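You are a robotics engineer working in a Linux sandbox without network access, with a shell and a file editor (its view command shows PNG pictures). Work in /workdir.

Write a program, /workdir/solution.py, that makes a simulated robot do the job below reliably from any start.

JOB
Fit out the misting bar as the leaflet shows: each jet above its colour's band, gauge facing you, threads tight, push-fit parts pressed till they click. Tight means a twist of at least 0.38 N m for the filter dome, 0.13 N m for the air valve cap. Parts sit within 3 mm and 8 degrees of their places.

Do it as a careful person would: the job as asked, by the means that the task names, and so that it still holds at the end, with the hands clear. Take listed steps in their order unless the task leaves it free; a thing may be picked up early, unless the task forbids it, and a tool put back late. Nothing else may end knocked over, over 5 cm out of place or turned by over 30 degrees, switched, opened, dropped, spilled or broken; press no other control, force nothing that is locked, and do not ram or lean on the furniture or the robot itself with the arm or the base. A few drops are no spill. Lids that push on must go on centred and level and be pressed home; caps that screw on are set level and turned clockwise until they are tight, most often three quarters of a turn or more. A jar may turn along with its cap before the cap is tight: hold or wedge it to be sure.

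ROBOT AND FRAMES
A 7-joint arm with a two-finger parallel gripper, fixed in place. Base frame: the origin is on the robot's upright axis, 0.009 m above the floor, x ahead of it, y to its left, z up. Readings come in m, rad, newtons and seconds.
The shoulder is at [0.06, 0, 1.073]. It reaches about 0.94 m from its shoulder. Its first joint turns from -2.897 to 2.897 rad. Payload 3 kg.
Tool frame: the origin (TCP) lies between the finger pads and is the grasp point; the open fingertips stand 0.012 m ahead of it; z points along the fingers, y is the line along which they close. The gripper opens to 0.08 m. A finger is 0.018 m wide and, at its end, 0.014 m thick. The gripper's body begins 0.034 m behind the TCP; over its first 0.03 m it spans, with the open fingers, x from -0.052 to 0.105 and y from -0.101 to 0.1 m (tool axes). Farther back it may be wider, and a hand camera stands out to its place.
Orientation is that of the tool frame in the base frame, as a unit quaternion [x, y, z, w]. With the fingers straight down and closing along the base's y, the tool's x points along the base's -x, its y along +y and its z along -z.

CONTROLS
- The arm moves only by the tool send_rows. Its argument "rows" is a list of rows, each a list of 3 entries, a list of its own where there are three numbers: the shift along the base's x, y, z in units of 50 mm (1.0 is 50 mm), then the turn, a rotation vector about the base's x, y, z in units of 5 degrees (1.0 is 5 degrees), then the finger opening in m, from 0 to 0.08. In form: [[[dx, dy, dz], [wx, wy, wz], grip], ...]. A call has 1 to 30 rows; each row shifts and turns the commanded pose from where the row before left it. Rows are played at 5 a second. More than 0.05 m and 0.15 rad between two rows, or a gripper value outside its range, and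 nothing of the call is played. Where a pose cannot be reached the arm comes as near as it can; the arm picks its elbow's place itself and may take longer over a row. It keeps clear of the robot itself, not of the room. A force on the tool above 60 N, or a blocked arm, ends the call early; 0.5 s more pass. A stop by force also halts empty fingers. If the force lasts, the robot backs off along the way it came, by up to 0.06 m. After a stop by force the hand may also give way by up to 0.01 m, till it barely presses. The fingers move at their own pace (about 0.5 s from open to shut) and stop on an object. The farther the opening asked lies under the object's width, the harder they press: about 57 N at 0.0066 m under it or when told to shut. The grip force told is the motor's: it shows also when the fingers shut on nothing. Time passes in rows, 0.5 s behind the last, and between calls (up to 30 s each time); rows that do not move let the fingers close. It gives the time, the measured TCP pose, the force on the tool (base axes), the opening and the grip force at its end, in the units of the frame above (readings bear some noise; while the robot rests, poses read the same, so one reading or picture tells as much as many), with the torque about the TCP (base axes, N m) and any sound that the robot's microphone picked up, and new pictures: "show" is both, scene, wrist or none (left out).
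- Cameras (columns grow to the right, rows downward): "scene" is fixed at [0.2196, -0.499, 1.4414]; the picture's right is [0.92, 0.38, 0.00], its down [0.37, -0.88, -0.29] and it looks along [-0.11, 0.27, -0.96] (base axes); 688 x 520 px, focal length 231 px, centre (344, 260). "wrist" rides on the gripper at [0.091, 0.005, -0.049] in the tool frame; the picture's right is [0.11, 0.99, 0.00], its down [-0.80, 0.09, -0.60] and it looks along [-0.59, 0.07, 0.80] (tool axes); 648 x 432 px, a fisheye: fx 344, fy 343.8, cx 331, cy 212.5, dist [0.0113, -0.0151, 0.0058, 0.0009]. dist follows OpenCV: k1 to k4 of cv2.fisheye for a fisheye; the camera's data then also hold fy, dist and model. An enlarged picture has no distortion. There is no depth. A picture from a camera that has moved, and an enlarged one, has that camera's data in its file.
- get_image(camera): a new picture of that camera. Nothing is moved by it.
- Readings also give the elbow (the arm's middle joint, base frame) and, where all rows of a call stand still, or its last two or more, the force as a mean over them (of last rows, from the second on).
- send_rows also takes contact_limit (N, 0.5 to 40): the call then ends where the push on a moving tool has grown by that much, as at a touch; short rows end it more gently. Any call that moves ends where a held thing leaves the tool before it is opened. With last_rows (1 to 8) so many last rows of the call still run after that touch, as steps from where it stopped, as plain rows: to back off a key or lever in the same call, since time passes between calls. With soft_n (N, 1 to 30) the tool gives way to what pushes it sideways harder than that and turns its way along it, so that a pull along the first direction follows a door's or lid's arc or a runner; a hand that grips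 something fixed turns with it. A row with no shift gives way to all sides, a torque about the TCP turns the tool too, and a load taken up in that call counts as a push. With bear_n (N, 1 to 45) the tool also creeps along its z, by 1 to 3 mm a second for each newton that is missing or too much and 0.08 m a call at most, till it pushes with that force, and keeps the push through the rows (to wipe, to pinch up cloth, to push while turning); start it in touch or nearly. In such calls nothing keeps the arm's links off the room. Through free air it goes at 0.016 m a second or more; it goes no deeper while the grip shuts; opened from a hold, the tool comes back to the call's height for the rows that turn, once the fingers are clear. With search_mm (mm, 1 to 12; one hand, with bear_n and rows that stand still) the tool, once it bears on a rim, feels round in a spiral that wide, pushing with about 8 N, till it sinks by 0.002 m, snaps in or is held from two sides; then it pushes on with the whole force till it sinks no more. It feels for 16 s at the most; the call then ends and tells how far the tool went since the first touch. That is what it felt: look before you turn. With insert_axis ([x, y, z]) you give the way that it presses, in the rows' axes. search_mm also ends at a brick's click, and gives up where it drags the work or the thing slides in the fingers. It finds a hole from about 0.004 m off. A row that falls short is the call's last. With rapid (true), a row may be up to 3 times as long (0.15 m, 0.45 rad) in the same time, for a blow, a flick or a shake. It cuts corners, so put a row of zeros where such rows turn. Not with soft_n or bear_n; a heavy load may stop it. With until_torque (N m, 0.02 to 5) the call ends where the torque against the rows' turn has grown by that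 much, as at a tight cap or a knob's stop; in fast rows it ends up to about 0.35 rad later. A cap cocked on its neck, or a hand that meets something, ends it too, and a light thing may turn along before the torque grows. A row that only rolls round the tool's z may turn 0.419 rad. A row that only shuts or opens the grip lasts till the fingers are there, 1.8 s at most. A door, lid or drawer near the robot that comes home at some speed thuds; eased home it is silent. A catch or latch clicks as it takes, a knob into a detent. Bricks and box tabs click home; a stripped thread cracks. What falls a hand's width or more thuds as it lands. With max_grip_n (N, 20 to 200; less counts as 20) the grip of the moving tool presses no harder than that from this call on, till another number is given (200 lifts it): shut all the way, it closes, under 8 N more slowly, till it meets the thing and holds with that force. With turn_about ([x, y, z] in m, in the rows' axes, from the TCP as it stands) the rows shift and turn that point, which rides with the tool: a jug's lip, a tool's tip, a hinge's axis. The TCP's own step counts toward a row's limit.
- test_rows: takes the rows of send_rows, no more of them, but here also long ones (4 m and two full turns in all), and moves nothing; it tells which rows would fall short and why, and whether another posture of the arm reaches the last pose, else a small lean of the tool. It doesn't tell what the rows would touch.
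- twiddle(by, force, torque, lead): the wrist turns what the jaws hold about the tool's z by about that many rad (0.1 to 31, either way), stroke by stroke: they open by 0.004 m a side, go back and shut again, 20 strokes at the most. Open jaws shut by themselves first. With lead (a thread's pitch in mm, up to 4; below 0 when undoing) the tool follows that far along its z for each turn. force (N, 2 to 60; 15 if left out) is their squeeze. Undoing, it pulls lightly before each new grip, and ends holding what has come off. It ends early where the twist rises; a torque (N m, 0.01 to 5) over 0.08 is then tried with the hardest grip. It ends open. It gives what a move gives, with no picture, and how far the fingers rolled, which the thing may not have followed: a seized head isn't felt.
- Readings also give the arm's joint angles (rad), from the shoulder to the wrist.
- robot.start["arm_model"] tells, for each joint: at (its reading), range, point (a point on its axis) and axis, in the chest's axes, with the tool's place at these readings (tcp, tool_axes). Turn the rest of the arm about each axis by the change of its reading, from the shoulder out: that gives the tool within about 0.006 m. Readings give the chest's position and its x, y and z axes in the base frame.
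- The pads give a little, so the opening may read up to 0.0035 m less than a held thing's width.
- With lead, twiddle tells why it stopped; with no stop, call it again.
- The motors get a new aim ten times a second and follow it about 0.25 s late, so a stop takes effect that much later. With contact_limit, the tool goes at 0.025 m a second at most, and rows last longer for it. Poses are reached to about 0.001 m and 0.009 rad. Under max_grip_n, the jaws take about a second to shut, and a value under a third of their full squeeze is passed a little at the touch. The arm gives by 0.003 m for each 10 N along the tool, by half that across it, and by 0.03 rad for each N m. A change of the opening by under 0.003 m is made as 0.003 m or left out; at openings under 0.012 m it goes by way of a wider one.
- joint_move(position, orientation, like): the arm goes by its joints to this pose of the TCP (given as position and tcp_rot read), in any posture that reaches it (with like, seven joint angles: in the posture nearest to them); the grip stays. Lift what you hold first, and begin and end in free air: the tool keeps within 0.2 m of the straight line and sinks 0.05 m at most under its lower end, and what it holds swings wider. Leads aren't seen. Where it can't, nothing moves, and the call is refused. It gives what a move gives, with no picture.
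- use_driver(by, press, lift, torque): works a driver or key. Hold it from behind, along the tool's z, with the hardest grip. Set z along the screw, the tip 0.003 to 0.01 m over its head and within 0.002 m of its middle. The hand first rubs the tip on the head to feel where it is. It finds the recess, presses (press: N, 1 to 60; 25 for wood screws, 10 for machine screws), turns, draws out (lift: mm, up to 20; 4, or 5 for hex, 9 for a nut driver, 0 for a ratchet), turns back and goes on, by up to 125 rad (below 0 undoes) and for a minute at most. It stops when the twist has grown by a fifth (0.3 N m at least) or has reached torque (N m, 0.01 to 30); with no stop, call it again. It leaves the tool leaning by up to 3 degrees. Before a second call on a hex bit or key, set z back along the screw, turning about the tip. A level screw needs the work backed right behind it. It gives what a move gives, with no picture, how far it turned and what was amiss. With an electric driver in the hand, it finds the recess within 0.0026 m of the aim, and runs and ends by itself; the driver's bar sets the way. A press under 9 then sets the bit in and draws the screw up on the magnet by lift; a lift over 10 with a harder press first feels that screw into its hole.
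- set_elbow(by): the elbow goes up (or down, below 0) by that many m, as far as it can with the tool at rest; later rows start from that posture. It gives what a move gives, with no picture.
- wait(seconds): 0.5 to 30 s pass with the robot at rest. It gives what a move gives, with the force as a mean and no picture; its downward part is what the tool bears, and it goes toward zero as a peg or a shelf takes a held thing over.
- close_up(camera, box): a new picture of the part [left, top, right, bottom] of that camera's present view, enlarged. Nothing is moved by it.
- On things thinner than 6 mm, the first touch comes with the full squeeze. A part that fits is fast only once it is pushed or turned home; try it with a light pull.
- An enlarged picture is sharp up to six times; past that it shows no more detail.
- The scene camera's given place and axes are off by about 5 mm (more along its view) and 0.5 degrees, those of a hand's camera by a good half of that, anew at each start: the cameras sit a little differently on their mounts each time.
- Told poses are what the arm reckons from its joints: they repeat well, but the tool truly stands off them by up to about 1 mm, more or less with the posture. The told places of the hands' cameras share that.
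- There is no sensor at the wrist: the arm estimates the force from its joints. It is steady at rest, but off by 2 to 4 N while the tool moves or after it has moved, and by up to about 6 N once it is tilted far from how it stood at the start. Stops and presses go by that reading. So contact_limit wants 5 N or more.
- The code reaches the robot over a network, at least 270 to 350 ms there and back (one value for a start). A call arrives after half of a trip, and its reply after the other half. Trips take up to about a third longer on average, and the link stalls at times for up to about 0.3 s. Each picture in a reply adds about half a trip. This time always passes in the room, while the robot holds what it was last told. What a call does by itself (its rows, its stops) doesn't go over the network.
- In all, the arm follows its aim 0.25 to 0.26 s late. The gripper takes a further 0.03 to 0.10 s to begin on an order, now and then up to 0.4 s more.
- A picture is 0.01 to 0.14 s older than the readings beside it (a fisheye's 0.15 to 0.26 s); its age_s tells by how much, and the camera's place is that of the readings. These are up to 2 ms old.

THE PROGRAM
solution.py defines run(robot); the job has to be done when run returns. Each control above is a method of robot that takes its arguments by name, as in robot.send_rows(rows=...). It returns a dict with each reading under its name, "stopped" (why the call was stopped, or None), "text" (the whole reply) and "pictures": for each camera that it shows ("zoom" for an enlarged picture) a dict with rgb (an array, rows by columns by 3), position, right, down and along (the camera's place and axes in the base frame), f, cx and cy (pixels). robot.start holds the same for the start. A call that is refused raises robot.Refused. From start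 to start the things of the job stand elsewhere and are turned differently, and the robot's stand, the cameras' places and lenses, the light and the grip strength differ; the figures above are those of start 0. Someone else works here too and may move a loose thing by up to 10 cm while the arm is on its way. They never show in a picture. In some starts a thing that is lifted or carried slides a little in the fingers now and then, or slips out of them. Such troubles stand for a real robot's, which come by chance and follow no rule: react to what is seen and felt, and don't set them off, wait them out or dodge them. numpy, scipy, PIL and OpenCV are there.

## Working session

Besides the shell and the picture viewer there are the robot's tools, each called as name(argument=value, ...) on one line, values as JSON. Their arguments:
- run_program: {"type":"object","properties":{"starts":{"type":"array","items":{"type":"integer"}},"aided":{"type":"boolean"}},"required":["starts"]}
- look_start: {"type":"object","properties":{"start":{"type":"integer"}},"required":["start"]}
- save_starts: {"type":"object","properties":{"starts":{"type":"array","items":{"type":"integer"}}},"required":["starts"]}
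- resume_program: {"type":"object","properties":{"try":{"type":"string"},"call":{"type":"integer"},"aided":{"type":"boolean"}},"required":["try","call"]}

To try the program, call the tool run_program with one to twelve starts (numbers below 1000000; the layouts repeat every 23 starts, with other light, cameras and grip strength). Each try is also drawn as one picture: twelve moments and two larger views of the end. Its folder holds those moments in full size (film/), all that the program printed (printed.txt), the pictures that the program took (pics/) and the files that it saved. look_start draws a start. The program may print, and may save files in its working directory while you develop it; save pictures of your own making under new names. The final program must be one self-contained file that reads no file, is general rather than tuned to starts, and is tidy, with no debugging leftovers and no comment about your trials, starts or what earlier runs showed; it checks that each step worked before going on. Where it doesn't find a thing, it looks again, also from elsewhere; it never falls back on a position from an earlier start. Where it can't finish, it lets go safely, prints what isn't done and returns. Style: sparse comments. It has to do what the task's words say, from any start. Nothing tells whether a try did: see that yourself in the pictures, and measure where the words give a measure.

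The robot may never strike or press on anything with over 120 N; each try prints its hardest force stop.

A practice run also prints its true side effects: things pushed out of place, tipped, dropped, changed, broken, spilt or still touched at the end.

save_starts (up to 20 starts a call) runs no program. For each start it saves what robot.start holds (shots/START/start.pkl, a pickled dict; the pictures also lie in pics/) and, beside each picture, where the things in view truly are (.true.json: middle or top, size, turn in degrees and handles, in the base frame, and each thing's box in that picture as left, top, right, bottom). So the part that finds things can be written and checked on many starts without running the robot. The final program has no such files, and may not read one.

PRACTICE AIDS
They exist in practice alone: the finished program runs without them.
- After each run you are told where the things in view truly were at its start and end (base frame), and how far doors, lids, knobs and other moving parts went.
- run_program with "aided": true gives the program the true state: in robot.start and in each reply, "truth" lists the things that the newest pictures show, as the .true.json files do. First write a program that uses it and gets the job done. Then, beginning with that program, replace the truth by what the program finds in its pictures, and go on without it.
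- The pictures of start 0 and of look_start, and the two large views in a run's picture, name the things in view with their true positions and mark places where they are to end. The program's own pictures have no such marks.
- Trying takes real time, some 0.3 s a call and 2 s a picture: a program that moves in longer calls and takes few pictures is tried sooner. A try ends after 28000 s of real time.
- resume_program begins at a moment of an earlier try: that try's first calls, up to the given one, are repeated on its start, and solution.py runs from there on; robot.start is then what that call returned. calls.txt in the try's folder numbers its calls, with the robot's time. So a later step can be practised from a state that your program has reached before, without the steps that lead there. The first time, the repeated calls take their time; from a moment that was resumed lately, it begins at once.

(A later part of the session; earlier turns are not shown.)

View /tmp/a.png

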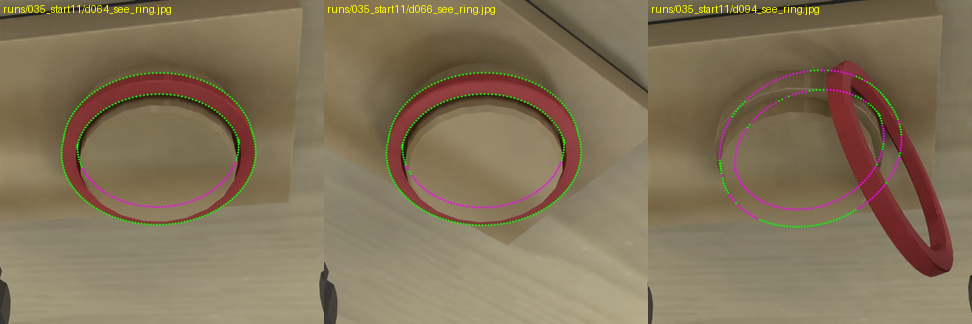

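```bash
cd /workdir; wc -l src/*.py; cat src/i_job.py
```

```text
   86 src/a_geom.py
   99 src/b_lathe.py
  228 src/c_view.py
   83 src/d_models.py
   89 src/e_bar.py
  395 src/f_bench.py
  178 src/g_arm.py
  252 src/h_plan.py
  513 src/i_job.py
 1923 total
# ---------------------------------------------------------------- the job

TILES = [(x, -0.17) for x in (0.42, 0.18, -0.06, -0.3)] + [(x, 0.03) for x in (-0.3, -0.06, 0.18, 0.42)]
ATTEMPTS = 12
TIGHT = {"cap": 0.35, "dome": 0.8}
HARDEST_PRESS = 53
SEATED = 2.5 * MM


class Job:
    def __init__(self, robot):
        self.arm = Arm(robot)
        self.troubles = (Setback, robot.Refused)
        self.bench = self.held = self.hold = self.span = self.taken_from = None
        self.slots = []

    # ---- getting about

    def planner(self, *but):
        return Planner(self.arm, self.bench, self.bench.solids(*but))

    def travel(self, goal, opening=None):
        """Goes up, across and down, just high enough to pass over everything."""
        arm, relief = self.arm, self.planner().relief
        path = [arm.aim] + arm.between(arm.aim, goal)
        points = hand_points(round(max(arm.width, 0) / MM))
        if self.held:
            points = np.concatenate([points, self.hold(self.held.shape.points)])
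        elif opening is not None:
            points = np.concatenate([points, hand_points(round(opening / MM))])
        level = max(pose.p[2] + relief.lift(pose(points), WIDE) for pose in path) + 0.018
        path = [pose.shifted(UP * max(level - pose.p[2], 0)) for pose in path]
        if opening is not None:
            if level > arm.aim.p[2] + 0.012:
                arm.go(path[0])
            arm.opening = opening
        stride = 0.035 if not self.held else 0.008 if self.held.kind == "ring" else 0.018
        arm.go(path[0], *path, path[-1], goal, stride=stride)

    def withdraw(self):
        """Takes the hand up and back, clear of everything."""
        bearing = self.arm.bearing(self.bench.bar.p)
        place = self.arm.shoulder * [1, 1, 0] + heading(bearing) * 0.48 + UP * (self.bench.level + 0.33)
        self.travel(Pose(place, hand_down(bearing)))

    def look_at(self, point, distance, radius, roll=0.0, pitch=-0.5):
        arm, planner = self.arm, self.planner()
        for pitch in np.arange(pitch, 0.8, 0.1):
            tool = arm.aimed_at(point, hand_down(arm.bearing(point) + roll, pitch), distance, 0.1)
            if planner.relief.hand_lift(tool, 0.08, WIDE) < -0.02 and planner.reaches(tool):
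                self.travel(tool, 0.08)
                return [arm.close_up(point, radius)]
        return []

    # ---- finding things

    def spot(self):
        """Swings round until the bar is in sight, and returns roughly where it is."""
        arm, best = self.arm, (0.0, None)
        first = arm.bearing(arm.tool.p)
        for bearing in first + np.array([0, -0.7, 0.7, 1.4, -1.4]):
            goal = Pose(arm.shoulder * [1, 1, 0] + heading(bearing) * 0.55 + UP * (BENCH_HEIGHT + 0.38), hand_down(bearing, -0.15))
            arm.go(*arm.between(arm.aim, goal))
            best = max(best, spot_bar(arm.picture()), key=lambda b: b[0])
            if best[0] > 0.3:
                break
        if best[1] is None:
            raise Setback("the misting bar is not in sight")
        goal = arm.aimed_at(best[1]([0.06, 0, 0.03]), hand_down(azimuth(best[1].R[:, 1]), -0.1), 0.36, 0.15)
        arm.go(*arm.between(arm.aim, goal))
        return spot_bar(arm.picture())[1] or best[1]

    def find_bar(self):
        """Measures the bar from several sides, which also tells how the camera sits on the hand."""
        arm = self.arm
        arm.grip(0)
        notch = arm.close_up(arm.tool(UP * 3 * MM), 0.018)
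        arm.opening = 0.08
        rough = self.spot()
        sightings = [s for x in (-0.03, 0.16) for s in sight_ports(arm.close_up(rough([x, 0, 0.05]), 0.14), rough, 1.0, 0.026)]
        if len(sightings) < 4:
            raise Setback("the ports of the misting bar are not in sight")
        bar, scale, arm.mount, _ = solve_bar(sightings, rough)
        views = []
        for x, yaw, pitch, ahead in ((0.03, 0, -0.15, 0), (0.1, 1.3, 0, 0), (0.1, -1.3, 0, 0), (0.16, 0, 0.5, 0.35)):
            point = bar([x, 0, PORT_TOP * MM])
            tool = arm.aimed_at(point, hand_down(azimuth(bar.R[:, 1]) + yaw, pitch), 0.195, ahead)
            tool.p[2] = max(tool.p[2], bar.p[2] + 0.15)
            if arm.solve(tool) is not None:
                arm.go(*arm.between(arm.aim, tool))
                views.append(arm.close_up(point, 0.06))
                sightings += sight_ports(views[-1], bar, scale, 0.02)
                bar, scale, arm.mount, _ = solve_bar(sightings, rough)
        notch.remount(arm.mount)
        bar, scale, arm.mount, misses = solve_bar(sightings + sight_notch(notch), rough)
        if (misses < MM).sum() < 8 or not views:
            raise Setback("the misting bar could not be measured")
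        self.bench = Bench(bar, scale, views)
        self.slots = self.bench.slots()

    def tour(self, roll=0.0):
        return [view for x, y in TILES for view in self.look_at(self.bench.bar([x, y, 0]), 0.42, 0.2, roll)]

    def survey(self):
        bench, views = self.bench, self.tour()
        bench.map_top(views)
        bench.search(views)
        if not all(part.pose for part in bench.parts):
            bench.search(self.tour(0.8))
        bench.map_holders(views)

    def seek(self, part, slot):
        """Looks for a part that is not where it was: there first, then all over the bench."""
        bench = self.bench
        if part.last is not None and norm((part.last - slot.mouth)[:2]) < 0.04:
            for view in self.look_at(slot.seat(part.shape.middle), 0.22, part.shape.reach + 0.016, pitch=0):
                part.pose = bench.in_mouth(view, part, slot.seat)
        for roll in 0.04 * part.setbacks + np.array([0, -0.9, 0.9]):
            if part.last is not None and not part.pose:
                bench.search(self.look_at(np.array([*part.last[:2], bench.level]), 0.33, 0.15, roll))
            if not part.pose:
                bench.review(self.tour(roll))
        if not part.pose:
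            part.setbacks += 3
            raise Setback(f"the {part.name} is not to be found")

    def sight(self, part, slot=None, view=None):
        """A close look at a part that should be about where it was left, or in that slot."""
        bench, pose = self.bench, part.pose
        seat = slot and Pose(slot.seat.p, swing(pose.axis, UP) @ pose.R)
        part.last = (seat or pose)(part.shape.middle)
        view = view or self.arm.close_up(part.last, part.shape.reach + 0.016)
        part.pose = (seat and bench.in_mouth(view, part, seat)) or bench.confirm(view, part, pose)
        if not part.pose:
            bench.refuted.append((part.kind, part.last))
            raise Setback(f"the {part.name} is not where it was expected")
        if part.kind == "gauge":
            bench.find_dial([view], part)

    # ---- handling

    def take(self, part, choose):
        """Grips the part as choose(planner) says, and returns the rest of what that says."""
        arm, looked = self.arm, False
        for _ in range(4):
            plan = choose(self.planner(part))
            if not plan:
                raise Setback(f"there is no room to grip the {part.name}")
            grasp, rest = plan
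            if looked and norm(rotvec(grasp.tool.R @ arm.tool.R.T)) < 0.35:
                break
            self.travel(grasp.tool.shifted(UP * (0.03 + 0.6 * part.shape.reach)), max(grasp.opening, 0.045))
            self.sight(part)
            looked = True
        self.close_on(grasp.tool, grasp.opening, grasp.width, part)
        hold = grasp.tool.inv() * part.pose
        if grasp.square:
            grip = hold(UP * HANDLING[part.kind].grip * self.bench.mm)
            hold = hold.turned(swing(hold.axis, hold.axis * [1, 0, 1]), grip).shifted(-EY * grip[1])
        self.held, self.hold, self.span, self.taken_from = part, hold, arm.width, part.pose
        part.pose, part.handled, arm.slipped_at = None, True, None
        for rise in (0.009, 0.021) if part.kind == "ring" else ():
            arm.go(grasp.tool.shifted(UP * rise), stride=0.003)
            if arm.mean_squeeze() < 0.4:
                arm.move(grasp.tool, stride=0.003, contact_limit=7)
                self.let_go()
< truncated lines 214-255 >
...avel(tool.shifted(UP * 0.03), 0)
            if not looked:
                self.sight(part)
        arm.move(tool.shifted(-UP * 5 * MM), stride=0.002, contact_limit=6)
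        pressed = arm.aim.shifted(-UP * 2.5 * MM)
        arm.move(pressed)
        arm.move(pressed.shifted(shift), stride=0.003, contact_limit=14)
        part.pose = part.pose.shifted((arm.tool.p - tool.p) * [1, 1, 0])
        arm.go(arm.aim.shifted(UP * 0.045), stride=0.012)
        self.sight(part)
        return True

    def make_room(self, part):
        """Frees a part that can't be gripped, by moving a neighbour or by sliding it."""
        for view in self.look_at(part.pose(part.shape.middle), 0.24, part.shape.reach + 0.016, 0.3 * (part.setbacks % 3 - 1), -0.1):
            self.sight(part, view=view)
        if self.planner(part).ease(part) < np.inf:
            return
        near = [p for p in self.bench.parts if p.pose and p is not part and not p.fitted and p.kind != "ring"]
        for other in sorted(near, key=lambda p: norm(p.pose.p - part.pose.p))[:3]:
            if self.planner(part, other).ease(part) < np.inf and self.planner(other).ease(other) < np.inf:
                return self.move_away(other)
        if not self.drag(part):
            raise Setback(f"there is no room to grip the {part.name}")

    def move_away(self, part):
        slot, later = self.future(part)
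        self.set_down(self.take(part, lambda planner: planner.detour(part, slot, later)))

    def check_hold(self):
        """Looks how the part sits in the fingers."""
        arm, part = self.arm, self.held
        pose = arm.tool * self.hold
        best = (0.0, None)
        if arm.width > self.span / 4:
            view = arm.close_up(pose(part.shape.middle), part.shape.reach + 0.01)
            loose = 0.08 if part.kind in ("gauge", "spreader", "ring") else 0.02
            for tip, drop in product((0, 0.25, -0.25, 0.6, -0.6), (0, 5 * MM, -5 * MM, 10 * MM)):
                start = pose.turned(turn(arm.tool.R[:, 1] * tip), arm.tool(UP * PAD_NOTCH[2])).shifted(-UP * drop)
                found = fit([view], part.shape, start, [2 * MM, 0.5 * MM, 2 * MM, loose, 0.1, loose], (), (4 * MM,) + FINE, arm.tool.R)
                best = max(best, (self.bench.likeness(view, part, found, (), arm.squeeze < 5)[0], found), key=lambda b: b[0])
                if best[0] > 0.8:
                    break
        if best[0] > 0.5:
            self.hold = arm.tool.inv() * best[1]
        elif arm.width > self.span / 4 and arm.squeeze > 5:
            raise Setback(f"the {part.name} sits askew in the fingers")
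        else:
            part.last, self.held = arm.tool.p if arm.slipped_at is None else arm.slipped_at, None
            raise Setback(f"the {part.name} has slipped out of the fingers")

    def let_go(self):
        arm = self.arm
        arm.grip(arm.width + 0.01)
        if self.held:
            self.held.pose, self.held = arm.tool * self.hold, None
        arm.go(arm.aim.shifted(UP * 0.045), stride=0.012)

    def set_down(self, rest, look=True):
        arm, part = self.arm, self.held
        tool = rest * self.hold.inv()
        self.travel(tool.shifted(UP * 0.02))
        if look:
            self.check_hold()
        arm.move(tool, stride=0.003, contact_limit=7)
        self.let_go()
        part.pose = rest

    def sight_mouth(self, slot):
        """How far the mouth lies off its expected place, as the hand's camera has it now."""
        arm, (shape, pose) = self.arm, slot.host
        view = arm.close_up(slot.mouth - UP * 5 * MM, shape.radius + 0.012)
        others = [(s, p) for s, p in self.bench.solids() if norm(p.p - slot.mouth) < 0.1 and s is not shape]
        others.append((self.held.shape, arm.tool * self.hold))
        found = fit([view], shape, pose, [1.2 * MM, 1.2 * MM, 0.5 * MM, 1e-4, 1e-4, 1e-4], others, (3 * MM,) + FINE)
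        return found.p - pose.p

    def insert(self, slot):
        """Carries the held part to its place and lowers it in."""
        arm, planner, tries = self.arm, self.planner(), 0
        above = UP * (slot.depth + 0.007 + (50 * self.bench.mm if slot.kind == "dome" else 0))
        for _ in range(8):
            seat = planner.seating(slot, self.hold, arm.width)
            if not seat or tries == 3:
                break
            hover = seat.shifted(above) * self.hold.inv()
            if norm(rotvec(hover.R @ arm.tool.R.T)) < 0.4 and norm((hover.p - arm.tool.p)[:2]) < 0.02:
                arm.go(arm.aim.shifted(UP * max(hover.p[2] - arm.aim.p[2], 0)), hover, stride=0.01)
            else:
                self.travel(hover)
            self.check_hold()
            if angle((arm.tool * self.hold).axis, UP) > 0.12:
                continue
            tries += 1
            home = seat.shifted(self.sight_mouth(slot)) * self.hold.inv()
            short = self.stop_short(slot, home, planner)
            rests_at = {"thread": slot.depth - 1.2 * MM * (1 + (slot.kind == "cap")), "click": max(3 * MM, short + MM),
                        "loose": short + 1.5 * MM}[HANDLING[slot.kind].fixing]
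            arm.go(home.shifted(above - UP * 3 * MM))
            self.lower(home.shifted(UP * short), home.p[2] + rests_at)
            if arm.tool.p[2] < home.p[2] + rests_at + MM:
                return
        raise Setback(f"the {slot.name} does not go into its place")

    def stop_short(self, slot, home, planner):
        if HANDLING[slot.kind].fixing == "loose":
            return max(planner.relief.hand_lift(home, self.arm.width + 2 * MM, SNUG) + 0.5 * MM, 0)
        return 3 * MM if slot.kind == "gauge" else 0

    def lower(self, lowest, height):
        """Lowers the held part; if the tool stops above that height, rubs the part round on the rim till it sinks."""
        arm = self.arm
        arm.move(lowest, stride=0.003, contact_limit=8)
        caught = np.inf
        while height < arm.tool.p[2] < caught - 1.2 * MM:
            caught = arm.tool.p[2]
            pressed = Pose([*lowest.p[:2], caught - 2.5 * MM], lowest.R)
            for k in range(24):
                arm.move(pressed.shifted(heading(k * np.pi / 3) * (1.7 + 0.1 * k) * MM))
                if arm.tool.p[2] < caught - 1.3 * MM:
                    lowest = lowest.shifted((arm.tool.p - lowest.p) * [1, 1, 0])
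                    break
            arm.move(Pose([*lowest.p[:2], arm.tool.p[2]], lowest.R))
            arm.move(lowest, stride=0.003, contact_limit=10)

    def press_home(self):
        """Presses the held part down, harder step by step, till it clicks."""
        arm = self.arm
        way = -UP - 0.18 * heading(arm.bearing(arm.tool.p))  # a loaded arm gives outward as well as upward
        lowest = arm.tool.p[2] - 6 * MM
        for _ in range(20):
            if arm.clicked or norm(arm.force) > HARDEST_PRESS or arm.tool.p[2] < lowest:
                break
            if arm.move(arm.aim.shifted(way * (5 if norm(arm.force) < 38 else 2) * MM), stride=0.0025):
                break
        arm.move(arm.tool, stride=0.005)
        return arm.clicked

    def settle_ring(self, ring, slot):
        """Centres a ring that hangs on the rim of the neck between the fingers, and slides it down with their tips."""
        arm, planner, width = self.arm, self.planner(ring), 2 * ring.shape.radius
        tools = [Pose(slot.seat.p + UP * 13 * MM, hand_down(arm.bearing(slot.mouth) + k * np.pi / 12)) for k in range(-6, 7)]
        tools = [tool for tool in tools if planner.relief.hand_lift(tool, 0.08, ROOMY) < 0 and planner.reaches(tool)]
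        if not tools:
            raise Setback("there is no room to centre the ring")
        off = ring.pose.p - slot.seat.p + 0.01 * ring.pose.axis
        for side in (off, np.cross(off, UP)):
            tool = max(tools, key=lambda tool: abs(tool.R[:, 1] @ side))
            self.travel(tool.shifted(UP * 0.04), 0.08)
            self.descend(tool, 0.08)
            for spare in (8, 4.5, 1):
                arm.grip(width + spare * MM)
            self.let_go()
        arm.grip(46 * self.bench.mm)
        arm.move(tool.shifted(UP * ring.shape.height), stride=0.004, contact_limit=6)
        self.let_go()

    def screw(self, part, slot):
        arm = self.arm
        grip, bearing = part.pose.p + UP * (HANDLING[part.kind].grip * self.bench.mm + PAD_NOTCH[2]), arm.bearing(slot.mouth)
        leans = (Pose(grip, hand_down(bearing, pitch)) for pitch in np.arange(0, 0.2, 0.01))
        tool = next((tool for tool in leans if arm.solve(tool.shifted(heading(bearing) * 4 * MM)) is not None), None)
        if not tool:
            raise Setback(f"the {part.name} is too far off to be turned")
        width = 2 * part.shape.radius
        self.travel(tool.shifted(UP * 0.05), width + 0.014)
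        self.close_on(tool, width + 0.014, width, part)
        tight = False
        for _ in range(2):
            tight = tight or "torque" in (arm.twiddle(by=20, force=35, lead=2.5, torque=TIGHT[part.kind]) or "")
        self.let_go()
        return tight

    def advance(self, part, slot):
        """Takes the part one step toward its place."""
        arm, fixing = self.arm, HANDLING[part.kind].fixing
        if not part.pose:
            self.seek(part, slot)
        fast = fixing == "loose"
        if fixing == "thread" and slot.rise(part.pose) < np.inf:
            fast = self.screw(part, slot)
            if not fast:
                part.setbacks += 3
                return self.move_away(part)
        elif fixing == "loose" and slot.rise(part.pose) < SEATED:
            part.fitted = True
            return
        elif part.kind == "ring" and norm(part.pose.p - slot.mouth) < 0.011 and part.setbacks % 3 < 2:
            part.setbacks += 1
            self.settle_ring(part, slot)
        elif self.planner(part).ease(part) == np.inf:
            return self.make_room(part)
        else:
            rest = self.take(part, lambda planner: planner.next_move(part, slot))
            if rest:
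                return self.set_down(rest)
            arm.clicked = False
            self.insert(slot)
            facing = part.kind != "gauge" or angle((arm.tool * self.hold).R[:, 1], slot.seat.R[:, 1]) < 0.06
            if fixing == "click" and facing:
                fast = self.press_home()
                if not fast:
                    self.check_hold()
                    if slot.rise(arm.tool * self.hold) == np.inf:
                        raise Setback(f"the {part.name} has missed its place")
            self.let_go()
        self.sight(part, slot)
        if fast and part.kind == "gauge":
            self.bench.find_dial(self.look_at(part.pose(GAUGE_CENTRE * MM), 0.22, 0.05, pitch=0.1), part)
            fast = angle(part.pose.R[:, 1], slot.seat.R[:, 1]) < np.radians(6)
        part.fitted = fast and slot.rise(part.pose) < SEATED

    def recover(self):
        """Gets the hand free and empty again after a setback."""
        arm, part = self.arm, self.held
        if not part:
            arm.grip(arm.width + 0.01 * (arm.squeeze > 0.5))
        if arm.tool.p[2] < self.bench.level + 0.22:
            arm.move(arm.aim.shifted(UP * 0.032), stride=0.005)
            if abs(arm.force[2]) > 15:
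                arm.move(arm.tool, stride=0.005)
                return self.let_go()
        if arm.stuck:
            self.withdraw()
            arm.unwind()
        if part:
            planner = self.planner()
            rests = islice(planner.rests(part, arm.tool * self.hold, arm.tool, arm.width), 60)
            self.set_down(next((rest for rest in rests if planner.reaches(rest * self.hold.inv())), self.taken_from), look=False)

    def future(self, part):
        """The part's slot, and a planner for the time when the slots before that are filled."""
        index = max(i for i, slot in enumerate(self.slots) if slot.name == part.name)
        earlier = self.slots[:index]
        gone = [p for p in self.bench.parts if p.name != part.name and any(slot.name == p.name for slot in earlier)]
        seated = [(self.bench.shapes[slot.kind], slot.seat) for slot in earlier]
        return self.slots[index], Planner(self.arm, self.bench, self.bench.solids(part, *gone) + seated)

    def move_out(self, turn_of):
        """Moves out the parts that would be boxed in by the time of their turn."""
        for part in self.bench.parts:
            if part.fitted or not part.pose or part.name == turn_of.name or part.pose is part.safe_at:
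                continue
            then = self.future(part)[1].ease(part)
            if then < 1.2:
                part.safe_at = part.pose
                continue
            if then == np.inf and self.planner(part).ease(part) == np.inf:
                self.attempt(lambda: self.drag(part))
            if part.pose and self.planner(part).ease(part) < then - 0.4:
                self.attempt(lambda: self.move_away(part))

    def attempt(self, step):
        """Tells whether the step went through; if it didn't, the hand is got free and empty."""
        for count, action in enumerate([step] + [self.recover] * 3):
            try:
                action()
                return count == 0
            except self.troubles as trouble:
                print(trouble)
        return False

    def fill(self, slot):
        def effort(part):
            return part.setbacks + (min(self.planner(part).ease(part), 4) + norm(part.pose.p - slot.seat.p) if part.pose else 5)

        self.move_out(slot)
        spare = [part for part in self.bench.parts if part.name == slot.name and not part.fitted]
        part = spare[0]
        for _ in range(2 * ATTEMPTS):
            place = part.pose.p if part.pose else part.last
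            if spare[1:] and (place is None or norm((place - slot.mouth)[:2]) > 0.02 or part.setbacks > 3):
                part = min(spare, key=effort)
            if part.setbacks > ATTEMPTS or self.held:
                break
            if not self.attempt(lambda: self.advance(part, slot)):
                part.setbacks += 1
                if part.setbacks % 3 == 0 and not self.held:
                    self.attempt(lambda: self.bench.review(self.tour()))
            if part.fitted:
                return True
        return False

    def do(self):
        """Fills the slots in their order; returns the names of those that are left."""
        for tries_left in (2, 1, 0):
            try:
                self.find_bar()
                self.survey()
                break
            except self.troubles as trouble:
                print(trouble)
                if not tries_left:
                    return ["every part"]
        left = list(self.slots)
        while left and self.fill(left[0]):
            left.pop(0)
        if self.held:
            self.attempt(self.recover)
        self.attempt(self.withdraw)
        return [slot.name for slot in left]


def run(robot):
    left = Job(robot).do()
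    print("Not fitted: " + ", ".join(left) if left else "The misting bar is fitted out.")
```

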